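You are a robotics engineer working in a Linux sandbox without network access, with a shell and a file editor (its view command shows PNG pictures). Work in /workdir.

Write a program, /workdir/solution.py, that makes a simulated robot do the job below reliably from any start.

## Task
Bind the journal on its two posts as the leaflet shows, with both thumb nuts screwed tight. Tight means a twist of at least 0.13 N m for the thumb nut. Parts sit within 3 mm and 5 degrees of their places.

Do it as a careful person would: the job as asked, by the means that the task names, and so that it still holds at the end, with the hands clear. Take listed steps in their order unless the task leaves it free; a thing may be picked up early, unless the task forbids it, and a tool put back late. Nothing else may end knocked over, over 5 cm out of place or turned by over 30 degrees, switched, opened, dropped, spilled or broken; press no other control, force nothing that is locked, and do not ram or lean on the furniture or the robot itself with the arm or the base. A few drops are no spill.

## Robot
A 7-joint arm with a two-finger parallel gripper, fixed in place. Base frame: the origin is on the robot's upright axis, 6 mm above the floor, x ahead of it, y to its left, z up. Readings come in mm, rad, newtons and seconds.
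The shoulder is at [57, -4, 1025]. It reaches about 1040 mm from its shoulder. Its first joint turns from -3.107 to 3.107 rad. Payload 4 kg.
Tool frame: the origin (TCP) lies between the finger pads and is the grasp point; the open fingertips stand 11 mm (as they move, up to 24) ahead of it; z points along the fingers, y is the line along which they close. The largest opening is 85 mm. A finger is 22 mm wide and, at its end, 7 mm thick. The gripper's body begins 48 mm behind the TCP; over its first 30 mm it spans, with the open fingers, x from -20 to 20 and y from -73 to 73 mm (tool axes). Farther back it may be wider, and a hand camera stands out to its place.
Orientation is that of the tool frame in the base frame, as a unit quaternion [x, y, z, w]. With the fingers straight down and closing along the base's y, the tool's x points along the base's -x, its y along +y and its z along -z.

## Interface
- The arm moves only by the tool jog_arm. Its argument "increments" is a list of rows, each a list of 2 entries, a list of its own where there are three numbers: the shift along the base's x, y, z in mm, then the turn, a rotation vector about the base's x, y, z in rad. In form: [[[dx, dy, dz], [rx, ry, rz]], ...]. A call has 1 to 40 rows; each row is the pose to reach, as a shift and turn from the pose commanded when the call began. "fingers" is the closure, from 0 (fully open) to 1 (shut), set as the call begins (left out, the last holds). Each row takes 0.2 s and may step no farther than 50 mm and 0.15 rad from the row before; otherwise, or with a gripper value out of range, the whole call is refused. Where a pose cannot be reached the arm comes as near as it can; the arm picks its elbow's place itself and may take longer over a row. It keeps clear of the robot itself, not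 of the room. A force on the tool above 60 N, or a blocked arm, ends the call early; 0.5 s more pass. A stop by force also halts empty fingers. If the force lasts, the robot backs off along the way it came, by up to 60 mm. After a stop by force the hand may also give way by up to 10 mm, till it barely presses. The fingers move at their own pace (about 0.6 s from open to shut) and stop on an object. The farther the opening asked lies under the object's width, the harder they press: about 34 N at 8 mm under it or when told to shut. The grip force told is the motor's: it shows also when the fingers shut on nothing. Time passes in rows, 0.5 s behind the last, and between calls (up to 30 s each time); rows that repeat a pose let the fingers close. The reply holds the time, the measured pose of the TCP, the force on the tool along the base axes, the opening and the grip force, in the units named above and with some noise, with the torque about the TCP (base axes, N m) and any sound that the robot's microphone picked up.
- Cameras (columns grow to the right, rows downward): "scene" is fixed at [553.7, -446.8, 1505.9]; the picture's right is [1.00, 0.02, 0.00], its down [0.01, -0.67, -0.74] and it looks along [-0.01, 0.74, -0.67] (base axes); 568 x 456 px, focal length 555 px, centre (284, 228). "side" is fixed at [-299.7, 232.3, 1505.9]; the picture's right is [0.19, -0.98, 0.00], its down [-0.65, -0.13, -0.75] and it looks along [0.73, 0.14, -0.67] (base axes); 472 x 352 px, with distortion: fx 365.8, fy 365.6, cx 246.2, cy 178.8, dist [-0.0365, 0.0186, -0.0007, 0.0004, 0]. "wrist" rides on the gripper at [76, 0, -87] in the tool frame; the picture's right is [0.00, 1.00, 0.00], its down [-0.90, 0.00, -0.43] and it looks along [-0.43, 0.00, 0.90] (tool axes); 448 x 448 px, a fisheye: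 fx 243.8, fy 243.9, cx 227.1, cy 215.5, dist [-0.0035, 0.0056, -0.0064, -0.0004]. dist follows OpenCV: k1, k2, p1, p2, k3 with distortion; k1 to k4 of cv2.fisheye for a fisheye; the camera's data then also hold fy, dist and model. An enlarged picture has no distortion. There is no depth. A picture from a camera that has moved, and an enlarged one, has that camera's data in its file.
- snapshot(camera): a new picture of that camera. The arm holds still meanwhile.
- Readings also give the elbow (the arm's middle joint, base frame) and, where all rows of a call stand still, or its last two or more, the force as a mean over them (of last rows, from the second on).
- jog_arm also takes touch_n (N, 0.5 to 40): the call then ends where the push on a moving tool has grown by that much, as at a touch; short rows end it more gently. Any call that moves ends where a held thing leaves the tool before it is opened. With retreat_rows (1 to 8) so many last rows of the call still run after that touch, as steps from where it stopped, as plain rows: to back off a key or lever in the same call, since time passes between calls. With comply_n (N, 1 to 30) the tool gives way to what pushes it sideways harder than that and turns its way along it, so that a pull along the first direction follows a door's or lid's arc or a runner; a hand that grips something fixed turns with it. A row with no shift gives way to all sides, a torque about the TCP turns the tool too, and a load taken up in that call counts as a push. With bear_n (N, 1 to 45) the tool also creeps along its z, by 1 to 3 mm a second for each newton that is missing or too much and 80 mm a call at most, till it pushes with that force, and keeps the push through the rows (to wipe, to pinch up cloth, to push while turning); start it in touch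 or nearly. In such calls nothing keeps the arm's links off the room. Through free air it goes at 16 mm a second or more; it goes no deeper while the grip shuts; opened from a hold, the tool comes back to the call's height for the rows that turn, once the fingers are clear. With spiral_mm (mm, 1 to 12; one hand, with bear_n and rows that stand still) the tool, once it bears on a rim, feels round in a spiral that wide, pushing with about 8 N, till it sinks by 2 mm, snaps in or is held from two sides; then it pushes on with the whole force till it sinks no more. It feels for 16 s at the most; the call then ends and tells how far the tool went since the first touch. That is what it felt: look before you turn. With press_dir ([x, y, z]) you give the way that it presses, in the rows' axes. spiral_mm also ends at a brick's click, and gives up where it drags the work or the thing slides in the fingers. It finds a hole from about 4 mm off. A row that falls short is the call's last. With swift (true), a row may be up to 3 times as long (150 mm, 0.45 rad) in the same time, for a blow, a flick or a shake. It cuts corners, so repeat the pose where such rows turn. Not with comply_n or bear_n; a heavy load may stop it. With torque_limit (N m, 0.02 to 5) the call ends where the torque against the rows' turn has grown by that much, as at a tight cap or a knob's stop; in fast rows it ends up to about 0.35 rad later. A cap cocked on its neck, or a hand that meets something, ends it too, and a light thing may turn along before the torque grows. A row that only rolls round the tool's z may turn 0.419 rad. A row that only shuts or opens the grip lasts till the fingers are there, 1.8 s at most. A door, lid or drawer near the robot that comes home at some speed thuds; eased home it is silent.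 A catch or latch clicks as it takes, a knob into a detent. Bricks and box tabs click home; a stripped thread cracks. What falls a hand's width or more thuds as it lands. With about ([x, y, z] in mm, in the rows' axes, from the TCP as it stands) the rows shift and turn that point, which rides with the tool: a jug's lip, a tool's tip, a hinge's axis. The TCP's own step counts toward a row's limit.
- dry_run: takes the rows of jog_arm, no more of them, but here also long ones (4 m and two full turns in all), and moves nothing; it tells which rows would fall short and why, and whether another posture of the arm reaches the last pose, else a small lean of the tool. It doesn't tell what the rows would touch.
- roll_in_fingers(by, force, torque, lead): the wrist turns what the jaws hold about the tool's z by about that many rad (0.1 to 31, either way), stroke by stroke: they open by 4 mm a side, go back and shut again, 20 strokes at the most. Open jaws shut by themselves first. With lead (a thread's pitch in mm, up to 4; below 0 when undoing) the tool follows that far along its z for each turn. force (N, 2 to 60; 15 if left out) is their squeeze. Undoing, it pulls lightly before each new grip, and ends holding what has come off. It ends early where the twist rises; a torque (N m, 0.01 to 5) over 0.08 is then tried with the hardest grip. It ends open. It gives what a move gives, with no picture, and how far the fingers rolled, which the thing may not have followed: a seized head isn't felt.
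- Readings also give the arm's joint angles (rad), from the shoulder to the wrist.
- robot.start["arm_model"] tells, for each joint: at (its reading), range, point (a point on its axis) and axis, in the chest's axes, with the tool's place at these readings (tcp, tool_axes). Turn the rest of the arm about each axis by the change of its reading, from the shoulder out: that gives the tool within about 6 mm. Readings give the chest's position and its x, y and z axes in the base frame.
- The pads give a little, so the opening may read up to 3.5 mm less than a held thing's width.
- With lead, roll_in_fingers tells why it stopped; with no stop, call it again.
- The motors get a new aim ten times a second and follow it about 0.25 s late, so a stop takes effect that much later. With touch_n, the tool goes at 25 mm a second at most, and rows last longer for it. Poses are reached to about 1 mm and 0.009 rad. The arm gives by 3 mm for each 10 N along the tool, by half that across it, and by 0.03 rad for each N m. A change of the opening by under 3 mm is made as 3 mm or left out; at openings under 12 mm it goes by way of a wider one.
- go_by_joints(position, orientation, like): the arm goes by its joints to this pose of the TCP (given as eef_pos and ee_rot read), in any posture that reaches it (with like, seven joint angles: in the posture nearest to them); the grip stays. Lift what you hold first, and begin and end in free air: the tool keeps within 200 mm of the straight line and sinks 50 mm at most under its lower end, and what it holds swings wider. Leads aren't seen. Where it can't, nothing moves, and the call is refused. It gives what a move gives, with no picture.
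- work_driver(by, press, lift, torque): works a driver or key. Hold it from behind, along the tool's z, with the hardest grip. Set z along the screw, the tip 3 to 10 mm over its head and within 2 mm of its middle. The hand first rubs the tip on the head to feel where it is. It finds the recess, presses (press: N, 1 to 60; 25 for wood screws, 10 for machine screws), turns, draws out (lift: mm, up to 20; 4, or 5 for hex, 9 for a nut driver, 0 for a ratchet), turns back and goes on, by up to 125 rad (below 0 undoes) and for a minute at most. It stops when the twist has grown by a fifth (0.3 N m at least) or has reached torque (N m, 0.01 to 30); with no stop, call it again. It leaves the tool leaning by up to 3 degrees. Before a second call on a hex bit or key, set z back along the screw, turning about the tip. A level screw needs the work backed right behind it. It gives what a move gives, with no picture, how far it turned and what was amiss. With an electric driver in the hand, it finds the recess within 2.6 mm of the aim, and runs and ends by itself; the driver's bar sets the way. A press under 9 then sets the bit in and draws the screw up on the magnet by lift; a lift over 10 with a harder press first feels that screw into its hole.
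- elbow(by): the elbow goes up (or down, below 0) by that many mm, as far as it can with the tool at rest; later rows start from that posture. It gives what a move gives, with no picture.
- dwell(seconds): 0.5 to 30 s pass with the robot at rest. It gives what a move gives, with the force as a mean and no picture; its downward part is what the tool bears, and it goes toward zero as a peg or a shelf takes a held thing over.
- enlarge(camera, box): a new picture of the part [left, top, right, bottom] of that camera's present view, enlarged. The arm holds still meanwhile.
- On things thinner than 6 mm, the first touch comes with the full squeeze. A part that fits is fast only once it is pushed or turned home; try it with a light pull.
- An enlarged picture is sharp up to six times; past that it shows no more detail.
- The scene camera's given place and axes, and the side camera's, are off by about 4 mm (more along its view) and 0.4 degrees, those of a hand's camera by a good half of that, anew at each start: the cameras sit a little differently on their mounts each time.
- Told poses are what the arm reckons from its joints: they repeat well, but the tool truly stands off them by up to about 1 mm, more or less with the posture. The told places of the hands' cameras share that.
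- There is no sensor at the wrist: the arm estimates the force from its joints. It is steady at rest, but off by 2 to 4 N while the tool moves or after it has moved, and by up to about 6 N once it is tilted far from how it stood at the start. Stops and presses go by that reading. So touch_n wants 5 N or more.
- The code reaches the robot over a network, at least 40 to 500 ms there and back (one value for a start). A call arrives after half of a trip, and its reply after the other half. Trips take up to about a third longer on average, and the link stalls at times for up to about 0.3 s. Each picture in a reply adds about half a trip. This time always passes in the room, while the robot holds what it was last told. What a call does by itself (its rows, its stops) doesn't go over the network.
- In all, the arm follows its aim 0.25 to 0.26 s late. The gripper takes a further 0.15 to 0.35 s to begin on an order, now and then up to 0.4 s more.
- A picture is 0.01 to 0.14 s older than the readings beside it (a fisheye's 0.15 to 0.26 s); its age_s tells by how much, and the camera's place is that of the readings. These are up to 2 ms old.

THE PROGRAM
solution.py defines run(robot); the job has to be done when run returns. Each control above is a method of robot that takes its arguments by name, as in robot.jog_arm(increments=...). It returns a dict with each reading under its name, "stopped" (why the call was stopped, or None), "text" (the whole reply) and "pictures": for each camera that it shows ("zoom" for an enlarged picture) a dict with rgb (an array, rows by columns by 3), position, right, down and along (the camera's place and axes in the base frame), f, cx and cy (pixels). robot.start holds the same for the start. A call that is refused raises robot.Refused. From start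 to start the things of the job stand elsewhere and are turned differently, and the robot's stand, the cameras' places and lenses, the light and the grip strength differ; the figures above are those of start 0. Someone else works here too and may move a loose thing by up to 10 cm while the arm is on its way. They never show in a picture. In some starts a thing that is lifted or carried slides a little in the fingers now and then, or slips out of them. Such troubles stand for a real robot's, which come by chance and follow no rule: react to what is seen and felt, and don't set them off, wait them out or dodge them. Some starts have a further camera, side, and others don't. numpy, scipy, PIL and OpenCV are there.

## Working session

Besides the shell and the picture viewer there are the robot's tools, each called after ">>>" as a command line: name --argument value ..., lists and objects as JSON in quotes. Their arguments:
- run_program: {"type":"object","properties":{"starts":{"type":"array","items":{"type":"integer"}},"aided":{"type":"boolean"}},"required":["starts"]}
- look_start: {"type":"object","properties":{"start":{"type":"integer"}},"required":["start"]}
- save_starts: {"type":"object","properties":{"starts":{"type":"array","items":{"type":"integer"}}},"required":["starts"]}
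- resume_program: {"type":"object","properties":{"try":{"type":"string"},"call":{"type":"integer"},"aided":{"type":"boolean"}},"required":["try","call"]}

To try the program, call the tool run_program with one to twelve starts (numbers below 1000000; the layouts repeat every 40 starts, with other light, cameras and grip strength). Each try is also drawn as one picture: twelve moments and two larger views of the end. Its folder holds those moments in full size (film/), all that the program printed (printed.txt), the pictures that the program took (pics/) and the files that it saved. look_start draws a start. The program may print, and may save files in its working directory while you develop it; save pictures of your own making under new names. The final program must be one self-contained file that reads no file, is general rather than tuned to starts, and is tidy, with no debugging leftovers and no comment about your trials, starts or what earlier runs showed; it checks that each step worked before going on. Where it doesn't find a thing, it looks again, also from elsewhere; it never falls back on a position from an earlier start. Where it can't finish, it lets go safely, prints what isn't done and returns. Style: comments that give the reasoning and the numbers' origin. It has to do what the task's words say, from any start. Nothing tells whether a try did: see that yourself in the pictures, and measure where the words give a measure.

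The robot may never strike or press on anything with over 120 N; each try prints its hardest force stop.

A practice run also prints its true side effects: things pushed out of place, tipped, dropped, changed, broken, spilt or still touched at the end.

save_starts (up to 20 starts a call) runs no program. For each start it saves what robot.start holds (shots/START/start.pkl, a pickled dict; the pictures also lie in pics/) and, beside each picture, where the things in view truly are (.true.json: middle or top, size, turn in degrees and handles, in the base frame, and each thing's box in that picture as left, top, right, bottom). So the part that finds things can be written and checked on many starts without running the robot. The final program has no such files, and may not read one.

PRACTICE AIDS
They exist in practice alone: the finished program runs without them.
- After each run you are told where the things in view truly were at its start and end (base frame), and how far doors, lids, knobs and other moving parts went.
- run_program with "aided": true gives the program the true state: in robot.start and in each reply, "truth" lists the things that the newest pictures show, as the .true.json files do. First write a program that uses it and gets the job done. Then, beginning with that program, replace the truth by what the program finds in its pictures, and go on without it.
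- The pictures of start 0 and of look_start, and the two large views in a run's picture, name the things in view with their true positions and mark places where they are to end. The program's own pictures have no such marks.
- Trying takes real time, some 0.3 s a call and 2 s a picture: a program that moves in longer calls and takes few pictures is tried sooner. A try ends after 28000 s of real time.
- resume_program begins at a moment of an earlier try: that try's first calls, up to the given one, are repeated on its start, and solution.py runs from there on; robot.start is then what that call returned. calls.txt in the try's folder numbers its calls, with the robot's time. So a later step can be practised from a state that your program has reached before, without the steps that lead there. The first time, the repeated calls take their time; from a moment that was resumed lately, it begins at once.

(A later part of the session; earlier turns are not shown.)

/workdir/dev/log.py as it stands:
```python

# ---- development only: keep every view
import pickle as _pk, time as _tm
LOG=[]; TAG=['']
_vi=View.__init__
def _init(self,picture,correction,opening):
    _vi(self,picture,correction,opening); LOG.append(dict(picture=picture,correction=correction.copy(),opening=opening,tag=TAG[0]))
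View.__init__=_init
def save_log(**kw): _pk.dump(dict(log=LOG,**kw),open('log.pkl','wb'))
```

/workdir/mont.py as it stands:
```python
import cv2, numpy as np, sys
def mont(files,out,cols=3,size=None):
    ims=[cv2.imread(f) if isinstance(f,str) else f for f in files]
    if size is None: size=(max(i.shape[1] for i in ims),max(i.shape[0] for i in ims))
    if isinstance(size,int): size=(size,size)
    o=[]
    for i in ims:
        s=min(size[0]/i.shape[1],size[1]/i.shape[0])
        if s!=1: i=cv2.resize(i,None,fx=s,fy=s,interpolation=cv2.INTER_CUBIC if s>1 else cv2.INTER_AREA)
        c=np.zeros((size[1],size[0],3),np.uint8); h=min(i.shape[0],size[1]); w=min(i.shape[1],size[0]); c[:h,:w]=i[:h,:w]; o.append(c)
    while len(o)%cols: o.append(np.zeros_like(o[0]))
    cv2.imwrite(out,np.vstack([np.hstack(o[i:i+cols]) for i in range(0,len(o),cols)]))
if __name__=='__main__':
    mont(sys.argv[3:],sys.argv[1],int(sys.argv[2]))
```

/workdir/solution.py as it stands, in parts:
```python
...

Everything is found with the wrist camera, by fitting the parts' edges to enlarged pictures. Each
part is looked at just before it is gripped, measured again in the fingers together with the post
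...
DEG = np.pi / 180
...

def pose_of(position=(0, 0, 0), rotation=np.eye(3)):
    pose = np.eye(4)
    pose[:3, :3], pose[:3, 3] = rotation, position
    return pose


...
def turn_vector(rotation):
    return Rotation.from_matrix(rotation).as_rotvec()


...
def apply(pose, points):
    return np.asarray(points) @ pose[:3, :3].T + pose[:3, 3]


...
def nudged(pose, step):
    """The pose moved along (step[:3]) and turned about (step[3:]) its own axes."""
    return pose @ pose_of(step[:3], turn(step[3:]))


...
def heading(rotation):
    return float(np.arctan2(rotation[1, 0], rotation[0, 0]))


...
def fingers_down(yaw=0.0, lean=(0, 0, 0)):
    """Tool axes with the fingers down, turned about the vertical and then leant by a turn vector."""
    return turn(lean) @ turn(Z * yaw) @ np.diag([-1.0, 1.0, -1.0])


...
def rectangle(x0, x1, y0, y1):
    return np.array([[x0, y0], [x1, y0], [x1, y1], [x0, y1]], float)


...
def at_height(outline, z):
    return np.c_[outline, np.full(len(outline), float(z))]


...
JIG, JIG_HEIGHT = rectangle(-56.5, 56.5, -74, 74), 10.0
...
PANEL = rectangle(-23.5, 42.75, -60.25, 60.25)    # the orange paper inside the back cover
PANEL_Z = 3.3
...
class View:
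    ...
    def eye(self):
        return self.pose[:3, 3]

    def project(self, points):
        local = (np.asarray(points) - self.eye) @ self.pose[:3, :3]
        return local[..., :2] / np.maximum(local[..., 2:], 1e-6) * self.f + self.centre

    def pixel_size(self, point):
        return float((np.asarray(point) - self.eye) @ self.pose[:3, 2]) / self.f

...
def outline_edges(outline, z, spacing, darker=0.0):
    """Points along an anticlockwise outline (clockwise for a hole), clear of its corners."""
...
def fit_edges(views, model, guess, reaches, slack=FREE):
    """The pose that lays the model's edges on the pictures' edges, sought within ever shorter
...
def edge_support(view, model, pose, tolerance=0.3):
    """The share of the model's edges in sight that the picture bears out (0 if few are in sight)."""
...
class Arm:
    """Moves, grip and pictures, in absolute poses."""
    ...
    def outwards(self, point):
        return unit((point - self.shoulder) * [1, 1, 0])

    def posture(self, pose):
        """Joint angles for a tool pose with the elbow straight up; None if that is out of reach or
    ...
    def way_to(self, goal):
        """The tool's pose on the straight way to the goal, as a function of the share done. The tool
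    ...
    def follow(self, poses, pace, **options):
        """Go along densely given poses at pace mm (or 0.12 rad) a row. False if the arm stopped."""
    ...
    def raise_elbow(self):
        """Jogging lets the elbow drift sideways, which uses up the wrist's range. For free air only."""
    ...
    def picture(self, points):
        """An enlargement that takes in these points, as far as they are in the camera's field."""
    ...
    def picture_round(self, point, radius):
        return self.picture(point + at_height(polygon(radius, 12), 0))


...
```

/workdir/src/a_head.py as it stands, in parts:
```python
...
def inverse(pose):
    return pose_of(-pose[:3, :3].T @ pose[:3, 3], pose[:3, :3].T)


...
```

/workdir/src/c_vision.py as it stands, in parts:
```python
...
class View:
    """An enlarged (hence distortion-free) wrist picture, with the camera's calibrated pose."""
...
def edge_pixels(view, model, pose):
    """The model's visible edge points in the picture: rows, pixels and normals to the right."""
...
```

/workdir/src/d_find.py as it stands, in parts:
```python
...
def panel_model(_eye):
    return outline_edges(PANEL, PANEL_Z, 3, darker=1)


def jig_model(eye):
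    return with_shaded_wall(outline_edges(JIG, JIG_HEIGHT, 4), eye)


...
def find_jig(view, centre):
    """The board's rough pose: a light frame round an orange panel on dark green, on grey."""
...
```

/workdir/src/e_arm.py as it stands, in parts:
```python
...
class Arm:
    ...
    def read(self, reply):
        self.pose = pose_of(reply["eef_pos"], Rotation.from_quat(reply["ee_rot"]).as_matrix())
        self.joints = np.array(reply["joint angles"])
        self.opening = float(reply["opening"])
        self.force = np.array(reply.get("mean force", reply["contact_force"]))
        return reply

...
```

View /tmp/a.png

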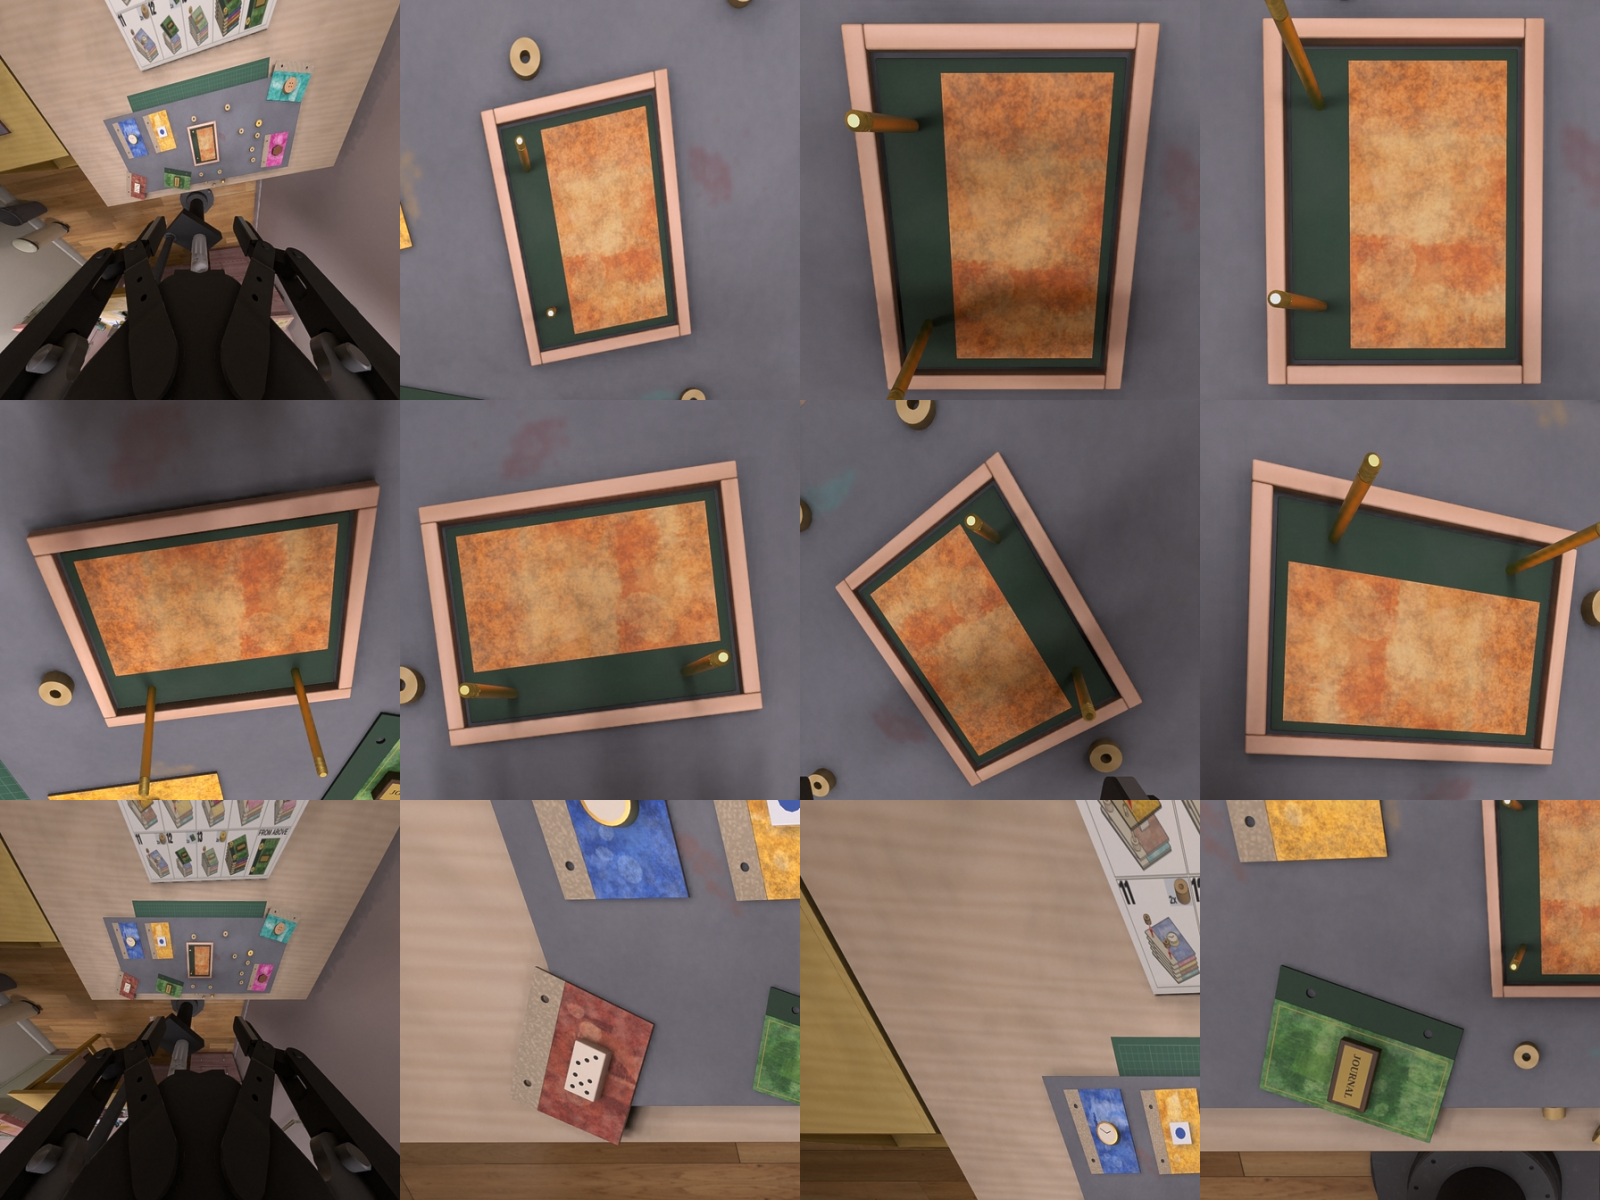

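View /tmp/b.png

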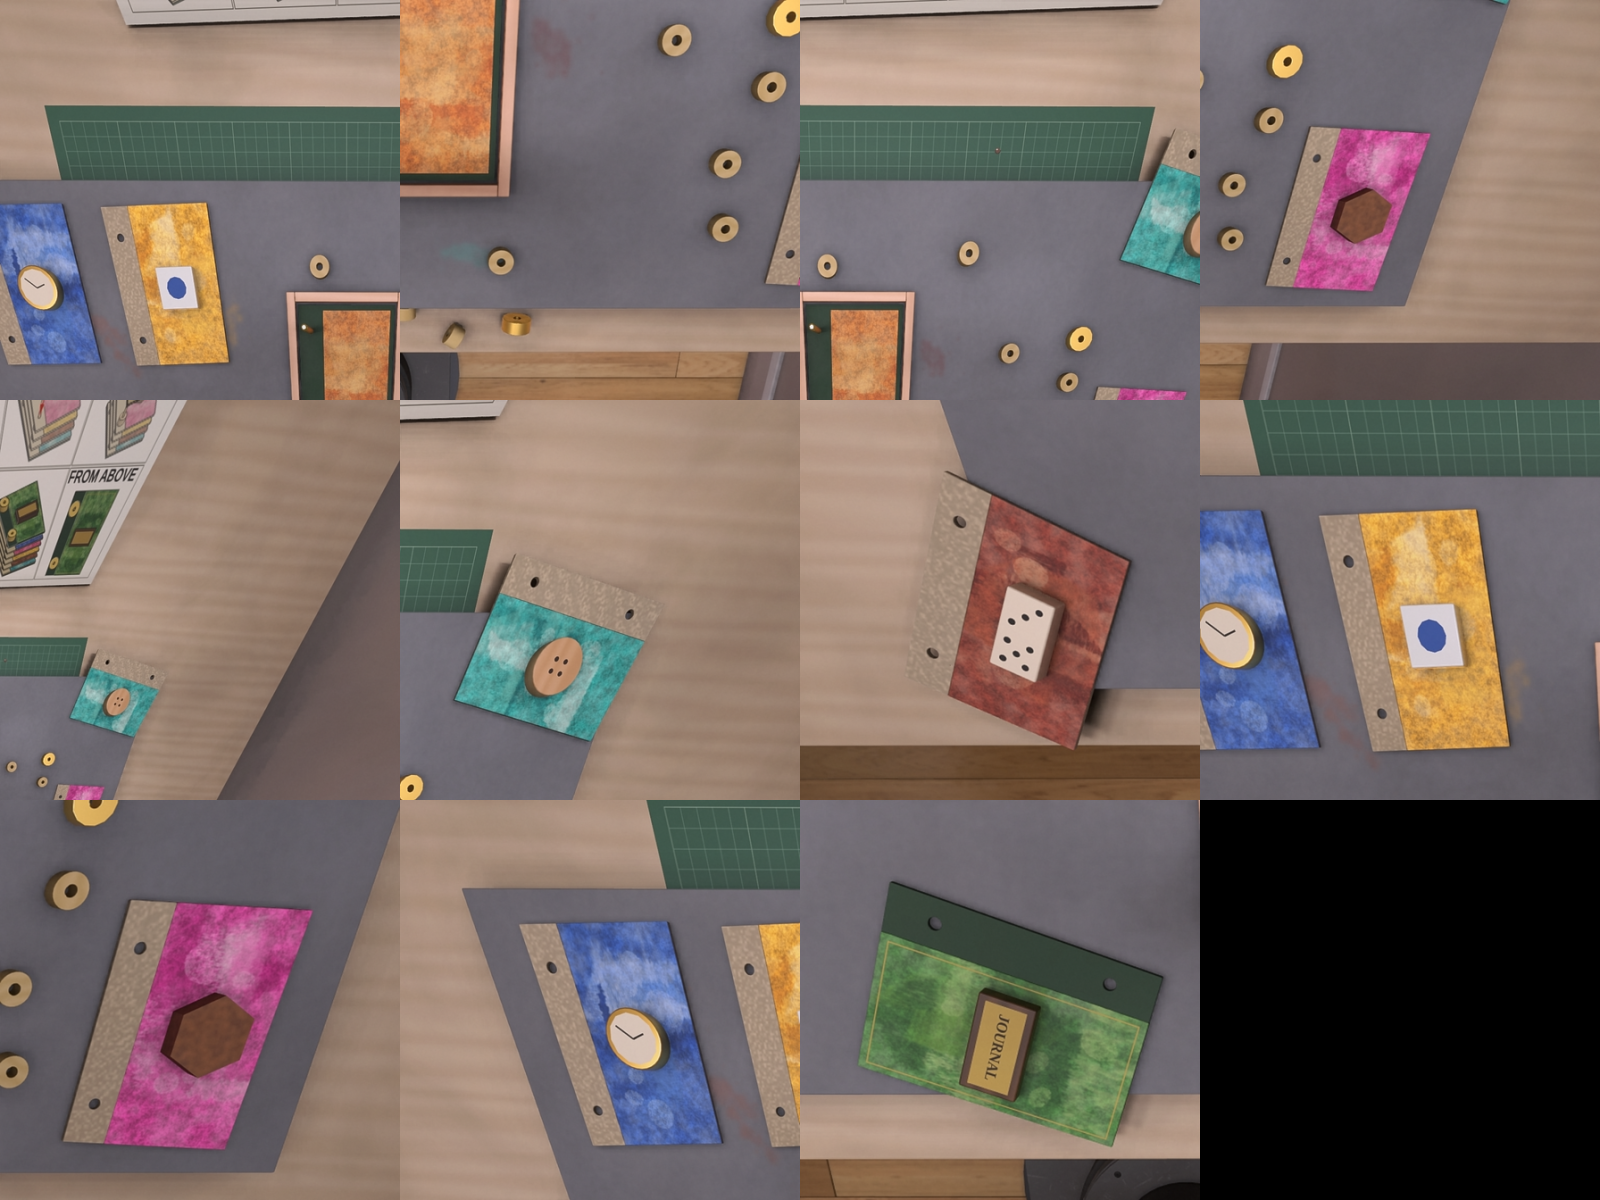

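```bash
cd /workdir && cat >> src/d_find.py <<'EOF'


def calibrate(views, board):
    """The camera's true mount and the board's pose, from pictures of the panel taken from all sides.
    Returns both, and the misfit that is left in mm."""
    corners = at_height(PANEL, PANEL_Z)
    seen = []
    for view in views:
        pose = fit_edges([view], panel_model, board, (6, 3, 1.5, 0.8))
        if edge_support(view, panel_model, pose) > 0.7:
            seen.append((view, view.project(apply(pose, corners))))
    if len(seen) < len(views) - 1:
        return np.eye(4), board, np.inf

    def poses(numbers):
        return nudged(np.eye(4), numbers[:6]), nudged(board, [*numbers[6:9], 0, 0, numbers[9]])

    def misfit(numbers):
        correction, frame = poses(numbers)
        errors = []
        for view, pixels in seen:
            view.pose = view.told @ correction
            errors.append((view.project(apply(frame, corners)) - pixels) * view.pixel_size(frame[:3, 3]))
        # The mount is said to be off by some 3 mm and 0.004 rad; a corner is found to 0.15 mm.
        return np.r_[np.ravel(errors), 0.15 * numbers[:3] / 3, 0.15 * numbers[3:6] / 0.004]

    best = least_squares(misfit, np.zeros(10), x_scale="jac", loss="soft_l1", f_scale=0.3)
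    return *poses(best.x), float(np.sqrt(np.mean(best.fun ** 2)))
EOF
cat > dev/e5.py <<'EOF'
def run(robot):
    np.set_printoptions(precision=2,suppress=True,linewidth=200)
    arm=Arm(robot)
    sc=robot.start['pictures']['scene']
    aim=sc['position']+sc['along']*(755-sc['position'][2])/sc['along'][2]
    out=arm.outwards(aim); az=np.arctan2(out[1],out[0])
    def travel(goal):
        w=arm.way_to(goal); ok=arm.follow([w(s) for s in np.linspace(0,1,30)[1:]],40)
        if not ok: print('SHORT',goal[:3,3],arm.joints,arm.posture(goal))
    p=arm.shoulder+out*460; p[2]=1140
    travel(pose_of(p,fingers_down(az+np.pi))); arm.raise_elbow()
    c=arm.shoulder+out*500; c[2]=755
    TAG[0]='first'; v=arm.picture_round(c,420)
    sc_,B=find_jig(v,c)
    TAG[0]='jig0'; v=arm.picture_round(B[:3,3],110)
    both=lambda eye: np.r_[panel_model(eye),jig_model(eye)]
    B=fit_edges([v],both,B,(5,3,2,1),np.array([30,30,30,1e-4,1e-4,1])); s0=edge_support(v,both,B); B0=B
    TAG[0]='calib'
    out=arm.outwards(B[:3,3]); az=np.arctan2(out[1],out[0]); side=np.cross(Z,out)
    views=[]
    for roll,lo,ls in ((0,0,0),(1.5,0.1,.38),(1.5,0.1,-.38),(0,.4,0),(-1.5,0.1,-.38),(-1.5,0.1,.38)):
        R=fingers_down(az+np.pi+roll,-side*lo+out*ls)
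        travel(pose_of(apply(B,[5,0,0])-R@[30,0,150],R))
        views.append(arm.picture(apply(B,at_height(JIG*1.12,0))))
    arm.correction,B,rms=calibrate(views,B)
    print('jig %.2f %.2f'%(sc_,s0),B0[:3,3]-B[:3,3],B[:3,3],'%.2f'%(heading(B)/DEG),'rms %.2f'%rms,arm.correction[:3,3],turn_vector(arm.correction[:3,:3])*1000)
    TAG[0]='over'
    R=B[:3,:3]@fingers_down(np.pi*1.5)
    travel(pose_of(apply(B,[0,-50,380]),R)); arm.raise_elbow()
    arm.picture(apply(B,at_height(outline_edges(rectangle(-480,480,-240,260),0,100)[:,:2],0)))
    TAG[0]='tile'
    for x,y in itertools.product((-360,-120,120,360),(-105,120)):
        arm.picture(apply(B,at_height(rectangle(x-135,x+135,y-125,y+125),0)))
    TAG[0]='page'
    for t in robot.start['truth']:
        if 'bead' not in t['name']: arm.picture_round(np.array(t['centre']),95)
    save_log(B=B,truth=robot.start['truth'],correction=arm.correction)
EOF
cat src/[a-e]_*.py dev/log.py dev/e5.py > solution.py
```

```text
(no output)
```

>>> run_program --starts '[0,1,3,4,9,10,11,12,13,16]' --aided true

```text
start 0: the program ran to its end; ended at 46 s after 32 calls; force stops 0; side effects: none; picture: runs/011_start0/film.png
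truly, at the start (base frame, mm): teal journal page middle [853.0, 231.0, 759.0], turned -144.0 degrees; spacer bead middle [419.0, 275.0, 757.0], turned 178.0 degrees; spacer bead middle [417.0, 185.0, 743.0], turned -164.0 degrees; brown journal page middle [157.0, 499.0, 759.0], turned -70.0 degrees; spacer bead middle [483.0, 214.0, 757.0], turned -166.0 degrees; spacer bead middle [654.0, 256.0, 757.0], turned 48.0 degrees; yellow journal page middle [443.0, 510.0, 759.0], turned -39.0 degrees; spacer bead middle [616.0, 131.0, 757.0], turned -8.0 degrees; spacer bead middle [640.0, 169.0, 757.0], turned 19.0 degrees; pink journal page middle [698.0, 87.0, 759.0], turned -44.0 degrees; spacer bead middle [565.0, 429.0, 757.0], turned -34.0 degrees; spacer bead middle [402.0, 226.0, 743.0], turned -41.0 degrees; blue journal page middle [345.0, 595.0, 759.0], turned -40.0 degrees; spacer bead middle [686.0, 193.0, 757.0], turned 94.0 degrees; spacer bead middle [670.0, 352.0, 757.0], turned 139.0 degrees; front cover middle [324.0, 352.0, 758.0], turned -151.0 degrees
truly, at the end (base frame, mm): teal journal page middle [853.0, 231.0, 759.0], turned -144.0 degrees; spacer bead middle [419.0, 275.0, 757.0], turned 178.0 degrees; spacer bead middle [417.0, 185.0, 743.0], turned -164.0 degrees; brown journal page middle [157.0, 499.0, 759.0], turned -70.0 degrees; spacer bead middle [483.0, 214.0, 757.0], turned -166.0 degrees; spacer bead middle [654.0, 256.0, 757.0], turned 48.0 degrees; yellow journal page middle [443.0, 510.0, 759.0], turned -39.0 degrees; spacer bead middle [616.0, 131.0, 757.0], turned -8.0 degrees; spacer bead middle [640.0, 169.0, 757.0], turned 19.0 degrees; pink journal page middle [698.0, 87.0, 759.0], turned -44.0 degrees; spacer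 bead middle [565.0, 429.0, 757.0], turned -34.0 degrees; spacer bead middle [402.0, 226.0, 743.0], turned -41.0 degrees; blue journal page middle [345.0, 595.0, 759.0], turned -40.0 degrees; spacer bead middle [686.0, 193.0, 757.0], turned 94.0 degrees; spacer bead middle [670.0, 352.0, 757.0], turned 139.0 degrees; front cover middle [324.0, 352.0, 758.0], turned -151.0 degrees
jig 0.86 0.69 [-1.67  0.49  7.04] [521.77 340.63 752.65] -41.30 rms 0.19 [ 0.68 -0.15  3.71] [ 5.48 -2.08  6.  ]

start 1: the program ran to its end; ended at 38 s after 32 calls; force stops 0; side effects: none; picture: runs/011_start1/film.png
truly, at the start (base frame, mm): teal journal page middle [771.0, 243.0, 752.0], turned -54.0 degrees; spacer bead middle [315.0, 400.0, 755.0], turned -162.0 degrees; spacer bead middle [219.0, 410.0, 737.0], turned 16.0 degrees; brown journal page middle [102.0, 597.0, 756.0], turned -23.0 degrees; spacer bead middle [460.0, 332.0, 755.0], turned -41.0 degrees; spacer bead middle [453.0, 231.0, 755.0], turned 20.0 degrees; yellow journal page middle [354.0, 629.0, 756.0], turned -42.0 degrees; spacer bead middle [699.0, 404.0, 755.0], turned 107.0 degrees; spacer bead middle [546.0, 325.0, 755.0], turned 127.0 degrees; pink journal page middle [624.0, 150.0, 756.0], turned 136.0 degrees; spacer bead middle [524.0, 409.0, 755.0], turned 136.0 degrees; spacer bead middle [274.0, 390.0, 755.0], turned -38.0 degrees; blue journal page middle [260.0, 719.0, 756.0], turned -43.0 degrees; spacer bead middle [423.0, 307.0, 755.0], turned 103.0 degrees; spacer bead middle [517.0, 366.0, 755.0], turned -134.0 degrees; front cover middle [248.0, 518.0, 756.0], turned -46.0 degrees
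truly, at the end (base frame, mm): teal journal page middle [771.0, 243.0, 752.0], turned -54.0 degrees; spacer bead middle [315.0, 400.0, 755.0], turned -162.0 degrees; spacer bead middle [219.0, 410.0, 737.0], turned 16.0 degrees; brown journal page middle [102.0, 597.0, 756.0], turned -23.0 degrees; spacer bead middle [460.0, 332.0, 755.0], turned -41.0 degrees; spacer bead middle [453.0, 231.0, 755.0], turned 20.0 degrees; yellow journal page middle [354.0, 629.0, 756.0], turned -42.0 degrees; spacer bead middle [699.0, 404.0, 755.0], turned 107.0 degrees; spacer bead middle [546.0, 325.0, 755.0], turned 127.0 degrees; pink journal page middle [624.0, 150.0, 756.0], turned 136.0 degrees; spacer bead middle [524.0, 409.0, 755.0], turned 136.0 degrees; spacer bead middle [274.0, 390.0, 755.0], turned -38.0 degrees; blue journal page middle [260.0, 719.0, 756.0], turned -43.0 degrees; spacer bead middle [423.0, 307.0, 755.0], turned 103.0 degrees; spacer bead middle [517.0, 366.0, 755.0], turned -134.0 degrees; front cover middle [248.0, 518.0, 756.0], turned -46.0 degrees
jig 0.80 0.89 [-1.43 -0.59  4.46] [423.99 455.94 749.12] -43.17 rms 0.16 [-0.4  -0.84  0.31] [ 0.63  0.17 -0.04]

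start 3: the program ran to its end; ended at 46 s after 32 calls; force stops 0; side effects: none; picture: runs/011_start3/film.png
truly, at the start (base frame, mm): teal journal page middle [712.0, 245.0, 757.0], turned -32.0 degrees; spacer bead middle [273.0, 419.0, 755.0], turned 9.0 degrees; spacer bead middle [393.0, 268.0, 755.0], turned -149.0 degrees; brown journal page middle [42.0, 640.0, 757.0], turned 130.0 degrees; spacer bead middle [359.0, 233.0, 737.0], turned -56.0 degrees; spacer bead middle [509.0, 236.0, 755.0], turned 20.0 degrees; yellow journal page middle [329.0, 641.0, 757.0], turned -46.0 degrees; spacer bead middle [577.0, 315.0, 755.0], turned 24.0 degrees; spacer bead middle [250.0, 445.0, 755.0], turned 58.0 degrees; pink journal page middle [577.0, 106.0, 754.0], turned -146.0 degrees; spacer bead middle [481.0, 408.0, 755.0], turned 132.0 degrees; spacer bead middle [644.0, 361.0, 755.0], turned 87.0 degrees; blue journal page middle [242.0, 738.0, 757.0], turned -47.0 degrees; spacer bead middle [475.0, 335.0, 755.0], turned -51.0 degrees; spacer bead middle [534.0, 455.0, 755.0], turned 132.0 degrees; front cover middle [171.0, 516.0, 756.0], turned -133.0 degrees
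truly, at the end (base frame, mm): teal journal page middle [712.0, 245.0, 757.0], turned -32.0 degrees; spacer bead middle [273.0, 419.0, 755.0], turned 9.0 degrees; spacer bead middle [393.0, 268.0, 755.0], turned -149.0 degrees; brown journal page middle [42.0, 640.0, 757.0], turned 130.0 degrees; spacer bead middle [359.0, 233.0, 737.0], turned -56.0 degrees; spacer bead middle [509.0, 236.0, 755.0], turned 20.0 degrees; yellow journal page middle [329.0, 641.0, 757.0], turned -46.0 degrees; spacer bead middle [577.0, 315.0, 755.0], turned 24.0 degrees; spacer bead middle [250.0, 445.0, 755.0], turned 58.0 degrees; pink journal page middle [577.0, 106.0, 754.0], turned -146.0 degrees; spacer bead middle [481.0, 408.0, 755.0], turned 132.0 degrees; spacer bead middle [644.0, 361.0, 755.0], turned 87.0 degrees; blue journal page middle [242.0, 738.0, 757.0], turned -47.0 degrees; spacer bead middle [475.0, 335.0, 755.0], turned -51.0 degrees; spacer bead middle [534.0, 455.0, 755.0], turned 132.0 degrees; front cover middle [171.0, 516.0, 756.0], turned -133.0 degrees
jig 0.72 0.77 [-0.32  0.07  2.01] [385.49 462.63 749.81] -48.45 rms 0.16 [-0.44  2.01 -0.33] [ 4.18 -0.01  3.4 ]

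start 4: the program ran to its end; ended at 43 s after 32 calls; force stops 0; side effects: none; picture: runs/011_start4/film.png
truly, at the start (base frame, mm): teal journal page middle [772.0, 206.0, 759.0], turned 139.0 degrees; spacer bead middle [656.0, 232.0, 757.0], turned 30.0 degrees; spacer bead middle [534.0, 128.0, 757.0], turned 115.0 degrees; brown journal page middle [226.0, 524.0, 759.0], turned 58.0 degrees; spacer bead middle [369.0, 286.0, 739.0], turned 159.0 degrees; spacer bead middle [546.0, 92.0, 739.0], turned 110.0 degrees; yellow journal page middle [444.0, 571.0, 759.0], turned -46.0 degrees; spacer bead middle [489.0, 206.0, 757.0], turned 20.0 degrees; spacer bead middle [595.0, 179.0, 757.0], turned 16.0 degrees; pink journal page middle [694.0, 40.0, 757.0], turned -29.0 degrees; spacer bead middle [607.0, 319.0, 757.0], turned -44.0 degrees; spacer bead middle [516.0, 249.0, 757.0], turned 175.0 degrees; blue journal page middle [357.0, 667.0, 759.0], turned -47.0 degrees; spacer bead middle [438.0, 289.0, 757.0], turned -124.0 degrees; spacer bead middle [651.0, 387.0, 757.0], turned 132.0 degrees; front cover middle [346.0, 432.0, 758.0], turned 119.0 degrees
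truly, at the end (base frame, mm): teal journal page middle [772.0, 206.0, 759.0], turned 139.0 degrees; spacer bead middle [656.0, 232.0, 757.0], turned 30.0 degrees; spacer bead middle [534.0, 128.0, 757.0], turned 115.0 degrees; brown journal page middle [226.0, 524.0, 759.0], turned 58.0 degrees; spacer bead middle [369.0, 286.0, 739.0], turned 159.0 degrees; spacer bead middle [546.0, 92.0, 739.0], turned 110.0 degrees; yellow journal page middle [444.0, 571.0, 759.0], turned -46.0 degrees; spacer bead middle [489.0, 206.0, 757.0], turned 20.0 degrees; spacer bead middle [595.0, 179.0, 757.0], turned 16.0 degrees; pink journal page middle [694.0, 40.0, 757.0], turned -29.0 degrees; spacer bead middle [607.0, 319.0, 757.0], turned -44.0 degrees; spacer bead middle [516.0, 249.0, 757.0], turned 175.0 degrees; blue journal page middle [357.0, 667.0, 759.0], turned -47.0 degrees; spacer bead middle [438.0, 289.0, 757.0], turned -124.0 degrees; spacer bead middle [651.0, 387.0, 757.0], turned 132.0 degrees; front cover middle [346.0, 432.0, 758.0], turned 119.0 degrees
jig 0.85 0.78 [1.02 3.66 4.73] [503.1  393.37 752.54] -47.63 rms 0.13 [1.13 1.   1.4 ] [-3.75 -0.54  1.57]

start 9: the program ran to its end; ended at 46 s after 32 calls; force stops 0; side effects: none; picture: runs/011_start9/film.png
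truly, at the start (base frame, mm): teal journal page middle [746.0, -388.0, 758.0], turned -14.0 degrees; spacer bead middle [559.0, -130.0, 758.0], turned -42.0 degrees; spacer bead middle [495.0, -32.0, 758.0], turned 103.0 degrees; brown journal page middle [468.0, 314.0, 759.0], turned -98.0 degrees; spacer bead middle [400.0, 38.0, 740.0], turned 149.0 degrees; spacer bead middle [649.0, -256.0, 758.0], turned 110.0 degrees; yellow journal page middle [663.0, 164.0, 759.0], turned -85.0 degrees; spacer bead middle [427.0, -52.0, 740.0], turned -11.0 degrees; spacer bead middle [462.0, -83.0, 758.0], turned -164.0 degrees; pink journal page middle [513.0, -334.0, 759.0], turned -54.0 degrees; spacer bead middle [648.0, -98.0, 758.0], turned -160.0 degrees; spacer bead middle [631.0, -219.0, 758.0], turned 168.0 degrees; blue journal page middle [656.0, 294.0, 759.0], turned -86.0 degrees; spacer bead middle [423.0, -178.0, 743.0], turned 131.0 degrees; spacer bead middle [706.0, -109.0, 758.0], turned 93.0 degrees; front cover middle [510.0, 156.0, 759.0], turned -89.0 degrees
truly, at the end (base frame, mm): teal journal page middle [746.0, -388.0, 758.0], turned -14.0 degrees; spacer bead middle [559.0, -130.0, 758.0], turned -42.0 degrees; spacer bead middle [495.0, -32.0, 758.0], turned 103.0 degrees; brown journal page middle [468.0, 314.0, 759.0], turned -98.0 degrees; spacer bead middle [400.0, 38.0, 740.0], turned 149.0 degrees; spacer bead middle [649.0, -256.0, 758.0], turned 110.0 degrees; yellow journal page middle [663.0, 164.0, 759.0], turned -85.0 degrees; spacer bead middle [427.0, -52.0, 740.0], turned -11.0 degrees; spacer bead middle [462.0, -83.0, 758.0], turned -164.0 degrees; pink journal page middle [513.0, -334.0, 759.0], turned -54.0 degrees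; spacer bead middle [648.0, -98.0, 758.0], turned -160.0 degrees; spacer bead middle [631.0, -219.0, 758.0], turned 168.0 degrees; blue journal page middle [656.0, 294.0, 759.0], turned -86.0 degrees; spacer bead middle [423.0, -178.0, 743.0], turned 131.0 degrees; spacer bead middle [706.0, -109.0, 758.0], turned 93.0 degrees; front cover middle [510.0, 156.0, 759.0], turned -89.0 degrees
jig 0.75 0.83 [-1.53  0.54  3.64] [595.88  -9.95 752.91] -86.97 rms 0.10 [-0.52 -1.11 -0.6 ] [2.67 1.3  1.96]

start 10: the program ran to its end; ended at 39 s after 32 calls; force stops 0; side effects: none; picture: runs/011_start10/film.png
truly, at the start (base frame, mm): teal journal page middle [850.0, 138.0, 768.0], turned -40.0 degrees; spacer bead middle [527.0, 144.0, 766.0], turned 99.0 degrees; spacer bead middle [789.0, 196.0, 766.0], turned 61.0 degrees; brown journal page middle [237.0, 436.0, 768.0], turned -138.0 degrees; spacer bead middle [469.0, 157.0, 748.0], turned 128.0 degrees; spacer bead middle [606.0, 154.0, 766.0], turned 151.0 degrees; yellow journal page middle [501.0, 476.0, 768.0], turned -44.0 degrees; spacer bead middle [496.0, 120.0, 748.0], turned 103.0 degrees; spacer bead middle [683.0, 129.0, 766.0], turned 134.0 degrees; pink journal page middle [707.0, 8.0, 768.0], turned 99.0 degrees; spacer bead middle [663.0, 250.0, 766.0], turned 134.0 degrees; spacer bead middle [698.0, 214.0, 766.0], turned 134.0 degrees; blue journal page middle [411.0, 569.0, 768.0], turned -45.0 degrees; spacer bead middle [718.0, 155.0, 766.0], turned -131.0 degrees; spacer bead middle [714.0, 298.0, 766.0], turned 134.0 degrees; front cover middle [421.0, 351.0, 767.0], turned -142.0 degrees
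truly, at the end (base frame, mm): teal journal page middle [850.0, 138.0, 768.0], turned -40.0 degrees; spacer bead middle [527.0, 144.0, 766.0], turned 99.0 degrees; spacer bead middle [789.0, 196.0, 766.0], turned 61.0 degrees; brown journal page middle [237.0, 436.0, 768.0], turned -138.0 degrees; spacer bead middle [469.0, 157.0, 748.0], turned 128.0 degrees; spacer bead middle [606.0, 154.0, 766.0], turned 151.0 degrees; yellow journal page middle [501.0, 476.0, 768.0], turned -44.0 degrees; spacer bead middle [496.0, 120.0, 748.0], turned 103.0 degrees; spacer bead middle [683.0, 129.0, 766.0], turned 134.0 degrees; pink journal page middle [707.0, 8.0, 768.0], turned 99.0 degrees; spacer bead middle [663.0, 250.0, 766.0], turned 134.0 degrees; spacer bead middle [698.0, 214.0, 766.0], turned 134.0 degrees; blue journal page middle [411.0, 569.0, 768.0], turned -45.0 degrees; spacer bead middle [718.0, 155.0, 766.0], turned -131.0 degrees; spacer bead middle [714.0, 298.0, 766.0], turned 134.0 degrees; front cover middle [421.0, 351.0, 767.0], turned -142.0 degrees
jig 0.76 0.91 [-1.24  0.98  4.71] [565.66 300.16 760.91] -45.64 rms 0.19 [ 1.64 -0.    1.48] [ 2.94  2.35 -3.42]

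start 11: the program ran to its end; ended at 39 s after 32 calls; force stops 0; side effects: none; picture: runs/011_start11/film.png
truly, at the start (base frame, mm): teal journal page middle [789.0, 88.0, 756.0], turned -21.0 degrees; spacer bead middle [450.0, 47.0, 740.0], turned 140.0 degrees; spacer bead middle [644.0, 119.0, 755.0], turned 140.0 degrees; brown journal page middle [136.0, 478.0, 756.0], turned 109.0 degrees; spacer bead middle [540.0, 164.0, 755.0], turned -126.0 degrees; spacer bead middle [321.0, 220.0, 755.0], turned 40.0 degrees; yellow journal page middle [405.0, 470.0, 756.0], turned -46.0 degrees; spacer bead middle [754.0, 232.0, 737.0], turned -96.0 degrees; spacer bead middle [524.0, 115.0, 755.0], turned 152.0 degrees; pink journal page middle [643.0, -17.0, 756.0], turned 120.0 degrees; spacer bead middle [557.0, 237.0, 755.0], turned 132.0 degrees; spacer bead middle [718.0, 201.0, 755.0], turned 80.0 degrees; blue journal page middle [318.0, 567.0, 756.0], turned -47.0 degrees; spacer bead middle [486.0, 9.0, 740.0], turned 129.0 degrees; spacer bead middle [609.0, 283.0, 755.0], turned 132.0 degrees; front cover middle [273.0, 322.0, 756.0], turned -114.0 degrees
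truly, at the end (base frame, mm): teal journal page middle [789.0, 88.0, 756.0], turned -21.0 degrees; spacer bead middle [450.0, 47.0, 740.0], turned 140.0 degrees; spacer bead middle [644.0, 119.0, 755.0], turned 140.0 degrees; brown journal page middle [136.0, 478.0, 756.0], turned 109.0 degrees; spacer bead middle [540.0, 164.0, 755.0], turned -126.0 degrees; spacer bead middle [321.0, 220.0, 755.0], turned 40.0 degrees; yellow journal page middle [405.0, 470.0, 756.0], turned -46.0 degrees; spacer bead middle [754.0, 232.0, 737.0], turned -96.0 degrees; spacer bead middle [524.0, 115.0, 755.0], turned 152.0 degrees; pink journal page middle [643.0, -17.0, 756.0], turned 120.0 degrees; spacer bead middle [557.0, 237.0, 755.0], turned 132.0 degrees; spacer bead middle [718.0, 201.0, 755.0], turned 80.0 degrees; blue journal page middle [318.0, 567.0, 756.0], turned -47.0 degrees; spacer bead middle [486.0, 9.0, 740.0], turned 129.0 degrees; spacer bead middle [609.0, 283.0, 755.0], turned 132.0 degrees; front cover middle [273.0, 322.0, 756.0], turned -114.0 degrees
jig 0.77 0.91 [ 0.94 -1.04 -0.66] [461.56 292.85 749.82] -48.23 rms 0.22 [ 0.29  0.09 -3.99] [-1.56 -3.05 -5.59]

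start 12: the program ran to its end; ended at 44 s after 32 calls; force stops 0; side effects: none; picture: runs/011_start12/film.png
truly, at the start (base frame, mm): teal journal page middle [821.0, 222.0, 753.0], turned -113.0 degrees; spacer bead middle [700.0, 317.0, 754.0], turned 152.0 degrees; spacer bead middle [532.0, 341.0, 754.0], turned 130.0 degrees; brown journal page middle [145.0, 665.0, 753.0], turned 29.0 degrees; spacer bead middle [574.0, 193.0, 754.0], turned -88.0 degrees; spacer bead middle [611.0, 216.0, 754.0], turned 175.0 degrees; yellow journal page middle [411.0, 609.0, 756.0], turned -44.0 degrees; spacer bead middle [585.0, 313.0, 754.0], turned -16.0 degrees; spacer bead middle [435.0, 304.0, 754.0], turned -177.0 degrees; pink journal page middle [680.0, 97.0, 754.0], turned -42.0 degrees; spacer bead middle [570.0, 381.0, 754.0], turned 134.0 degrees; spacer bead middle [520.0, 174.0, 754.0], turned 62.0 degrees; blue journal page middle [321.0, 703.0, 756.0], turned -45.0 degrees; spacer bead middle [761.0, 374.0, 736.0], turned -141.0 degrees; spacer bead middle [620.0, 429.0, 754.0], turned 134.0 degrees; front cover middle [321.0, 378.0, 755.0], turned -130.0 degrees
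truly, at the end (base frame, mm): teal journal page middle [821.0, 222.0, 753.0], turned -113.0 degrees; spacer bead middle [700.0, 317.0, 754.0], turned 152.0 degrees; spacer bead middle [532.0, 341.0, 754.0], turned 130.0 degrees; brown journal page middle [145.0, 665.0, 753.0], turned 29.0 degrees; spacer bead middle [574.0, 193.0, 754.0], turned -88.0 degrees; spacer bead middle [611.0, 216.0, 754.0], turned 175.0 degrees; yellow journal page middle [411.0, 609.0, 756.0], turned -44.0 degrees; spacer bead middle [585.0, 313.0, 754.0], turned -16.0 degrees; spacer bead middle [435.0, 304.0, 754.0], turned -177.0 degrees; pink journal page middle [680.0, 97.0, 754.0], turned -42.0 degrees; spacer bead middle [570.0, 381.0, 754.0], turned 134.0 degrees; spacer bead middle [520.0, 174.0, 754.0], turned 62.0 degrees; blue journal page middle [321.0, 703.0, 756.0], turned -45.0 degrees; spacer bead middle [761.0, 374.0, 736.0], turned -141.0 degrees; spacer bead middle [620.0, 429.0, 754.0], turned 134.0 degrees; front cover middle [321.0, 378.0, 755.0], turned -130.0 degrees
jig 0.80 0.85 [0. 0. 0.] [469.08 434.37 756.75] -46.58 rms inf [0. 0. 0.] [0. 0. 0.]

start 13: the program ran to its end; ended at 41 s after 33 calls; force stops 0; side effects: none; picture: runs/011_start13/film.png
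truly, at the start (base frame, mm): teal journal page middle [741.0, 219.0, 756.0], turned -158.0 degrees; spacer bead middle [337.0, 220.0, 757.0], turned 19.0 degrees; spacer bead middle [261.0, 256.0, 757.0], turned 71.0 degrees; brown journal page middle [23.0, 557.0, 758.0], turned -114.0 degrees; spacer bead middle [549.0, 230.0, 757.0], turned 133.0 degrees; spacer bead middle [527.0, 271.0, 757.0], turned -157.0 degrees; yellow journal page middle [280.0, 544.0, 758.0], turned -37.0 degrees; spacer bead middle [219.0, 322.0, 757.0], turned 165.0 degrees; spacer bead middle [386.0, 144.0, 742.0], turned 141.0 degrees; pink journal page middle [633.0, 85.0, 756.0], turned 71.0 degrees; spacer bead middle [466.0, 337.0, 757.0], turned 141.0 degrees; spacer bead middle [315.0, 253.0, 757.0], turned 59.0 degrees; blue journal page middle [180.0, 627.0, 758.0], turned -38.0 degrees; spacer bead middle [445.0, 222.0, 757.0], turned 50.0 degrees; spacer bead middle [510.0, 392.0, 757.0], turned 141.0 degrees; front cover middle [182.0, 425.0, 758.0], turned -41.0 degrees
truly, at the end (base frame, mm): teal journal page middle [741.0, 219.0, 756.0], turned -158.0 degrees; spacer bead middle [337.0, 220.0, 757.0], turned 19.0 degrees; spacer bead middle [261.0, 256.0, 757.0], turned 71.0 degrees; brown journal page middle [23.0, 557.0, 758.0], turned -114.0 degrees; spacer bead middle [549.0, 230.0, 757.0], turned 133.0 degrees; spacer bead middle [527.0, 271.0, 757.0], turned -157.0 degrees; yellow journal page middle [280.0, 544.0, 758.0], turned -37.0 degrees; spacer bead middle [219.0, 322.0, 757.0], turned 165.0 degrees; spacer bead middle [386.0, 144.0, 742.0], turned 141.0 degrees; pink journal page middle [633.0, 85.0, 756.0], turned 71.0 degrees; spacer bead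 middle [466.0, 337.0, 757.0], turned 141.0 degrees; spacer bead middle [315.0, 253.0, 757.0], turned 59.0 degrees; blue journal page middle [180.0, 627.0, 758.0], turned -38.0 degrees; spacer bead middle [445.0, 222.0, 757.0], turned 50.0 degrees; spacer bead middle [510.0, 392.0, 757.0], turned 141.0 degrees; front cover middle [182.0, 425.0, 758.0], turned -41.0 degrees
jig 0.78 0.91 [1.57 1.04 4.76] [362.84 377.   751.8 ] -39.50 rms 0.43 [-0.69  0.38  2.16] [ 1.74 -1.2   2.  ]

start 16: the program ran to its end; ended at 50 s after 32 calls; force stops 0; side effects: none; picture: runs/011_start16/film.png
truly, at the start (base frame, mm): teal journal page middle [757.0, 84.0, 758.0], turned 136.0 degrees; spacer bead middle [546.0, 187.0, 759.0], turned -165.0 degrees; spacer bead middle [511.0, 109.0, 759.0], turned 87.0 degrees; brown journal page middle [138.0, 466.0, 760.0], turned 50.0 degrees; spacer bead middle [447.0, 136.0, 759.0], turned -20.0 degrees; spacer bead middle [307.0, 205.0, 759.0], turned 107.0 degrees; yellow journal page middle [366.0, 483.0, 760.0], turned -47.0 degrees; spacer bead middle [407.0, 94.0, 759.0], turned -156.0 degrees; spacer bead middle [459.0, 31.0, 759.0], turned 140.0 degrees; pink journal page middle [586.0, 22.0, 760.0], turned -132.0 degrees; spacer bead middle [510.0, 204.0, 759.0], turned 144.0 degrees; spacer bead middle [375.0, 194.0, 759.0], turned 46.0 degrees; blue journal page middle [281.0, 581.0, 760.0], turned -48.0 degrees; spacer bead middle [360.0, 131.0, 759.0], turned 159.0 degrees; spacer bead middle [538.0, 238.0, 759.0], turned -112.0 degrees; front cover middle [250.0, 382.0, 760.0], turned -51.0 degrees
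truly, at the end (base frame, mm): teal journal page middle [757.0, 84.0, 758.0], turned 136.0 degrees; spacer bead middle [546.0, 187.0, 759.0], turned -165.0 degrees; spacer bead middle [511.0, 109.0, 759.0], turned 87.0 degrees; brown journal page middle [138.0, 466.0, 760.0], turned 50.0 degrees; spacer bead middle [447.0, 136.0, 759.0], turned -20.0 degrees; spacer bead middle [307.0, 205.0, 759.0], turned 107.0 degrees; yellow journal page middle [366.0, 483.0, 760.0], turned -47.0 degrees; spacer bead middle [407.0, 94.0, 759.0], turned -156.0 degrees; spacer bead middle [459.0, 31.0, 759.0], turned 140.0 degrees; pink journal page middle [586.0, 22.0, 760.0], turned -132.0 degrees; spacer bead middle [510.0, 204.0, 759.0], turned 144.0 degrees; spacer bead middle [375.0, 194.0, 759.0], turned 46.0 degrees; blue journal page middle [281.0, 581.0, 760.0], turned -48.0 degrees; spacer bead middle [360.0, 131.0, 759.0], turned 159.0 degrees; spacer bead middle [538.0, 238.0, 759.0], turned -112.0 degrees; front cover middle [250.0, 382.0, 760.0], turned -51.0 degrees
jig 0.72 0.87 [ 0.55 -0.27 -1.19] [419.65 302.87 753.82] -48.89 rms 0.14 [-0.73  2.23 -3.72] [ 2.75  2.08 -3.32]
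```

```bash
cd /workdir && cat > dev/lib.py <<'EOF'
import glob,pickle,sys,time
sys.path.insert(0,'/workdir')
import mont
for _f in sorted(glob.glob('/workdir/src/[a-z]_*.py')): exec(compile(open(_f).read(),_f,'exec'))
np.set_printoptions(precision=2,suppress=True,linewidth=220)
def load(run):
    d=pickle.load(open(f'/workdir/runs/{run}/log.pkl','rb'))
    d['views']=[]
    for l in d['log']:
        v=View(l['picture'],l['correction'],l['opening']); v.tag=l['tag']; d['views'].append(v)
    return d
def draw(v,items=(),scale=1,crop=None,text=None):
    im=cv2.resize(np.ascontiguousarray(v.rgb[...,::-1]).astype(np.uint8),None,fx=scale,fy=scale,interpolation=cv2.INTER_CUBIC)
    for k,(model,pose) in enumerate(items):
        _,px,_=edge_pixels(v,model,pose)
        for p in px: cv2.circle(im,tuple(np.round(((p+.5)*scale-.5)*16).astype(int)),12,[(0,255,0),(255,0,255),(255,255,0)][k%3],-1,cv2.LINE_AA,4)
    if crop is not None:
        c=(v.project(crop[0])*scale).astype(int); r=int(crop[1]/v.pixel_size(crop[0])*scale)
        im=cv2.getRectSubPix(im,(2*r,2*r),(float(c[0]),float(c[1])))
        im=cv2.resize(im,(300,300),interpolation=cv2.INTER_CUBIC)
    if text: cv2.putText(im,text,(3,14),0,0.5,(255,255,255),1,cv2.LINE_AA)
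    return im
EOF
cat > /tmp/t.py <<'EOF'
from dev.lib import *
ims=[]
for s in (12,13,0):
    d=load(f'011_start{s}'); B=d['B']
    for v in d['views']:
        if v.tag=='calib':
            p=fit_edges([v],panel_model,B,(6,3,1.5,.8)); e=inverse(B)@p
            print(s,e[:3,3],turn_vector(e[:3,:3])/DEG,'%.2f'%edge_support(v,panel_model,p))
            if s!=0: ims.append(draw(v,[(panel_model,p)]))
mont.mont(ims,'/tmp/a.png',4,380)
EOF
python3 /tmp/t.py
```

```text
12 [-0.04  0.48 -3.38] [ 0.02 -0.01  0.07] 1.00
12 [5.88 2.12 4.45] [-30.66   3.1   -0.45] 0.48
12 [ 2.24 -3.42 -4.11] [ 0.05 -0.16  0.04] 0.95
12 [-0.15 -0.95 -3.67] [-0.22 -0.06  0.08] 1.00
12 [ 1.49  4.23 -3.58] [-0.02 -0.02  0.09] 1.00
12 [ 2.17  4.46 -4.43] [-1.51 -6.11  1.37] 0.60
13 [0.86 0.91 2.31] [ 0.31 -0.11  0.11] 1.00
13 [-0.01  1.05  2.5 ] [-0.11  0.32  0.11] 1.00
13 [-1.14  0.51  1.82] [-0.12  0.04  0.11] 0.96
13 [-0.48  0.14  1.73] [-0.16  0.26  0.29] 1.00
13 [ 0.15 -1.06  1.76] [ 0.03 -0.18  0.19] 1.00
13 [ 1.63 -1.02  1.02] [0.02 0.16 0.09] 1.00
0 [-0.67 -0.15  3.61] [-0.15  0.21  0.37] 1.00
0 [ 1.   -0.96  3.83] [-0.31  0.04  0.38] 1.00
0 [-1.8  -0.68  3.4 ] [-0.09 -0.22  0.28] 0.91
0 [-0.72 -1.11  3.31] [-0.28  0.12  0.41] 1.00
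0 [-1.26  0.26  3.26] [0.12 0.   0.43] 1.00
0 [1.74 0.16 3.54] [0.09 0.3  0.37] 1.00
```

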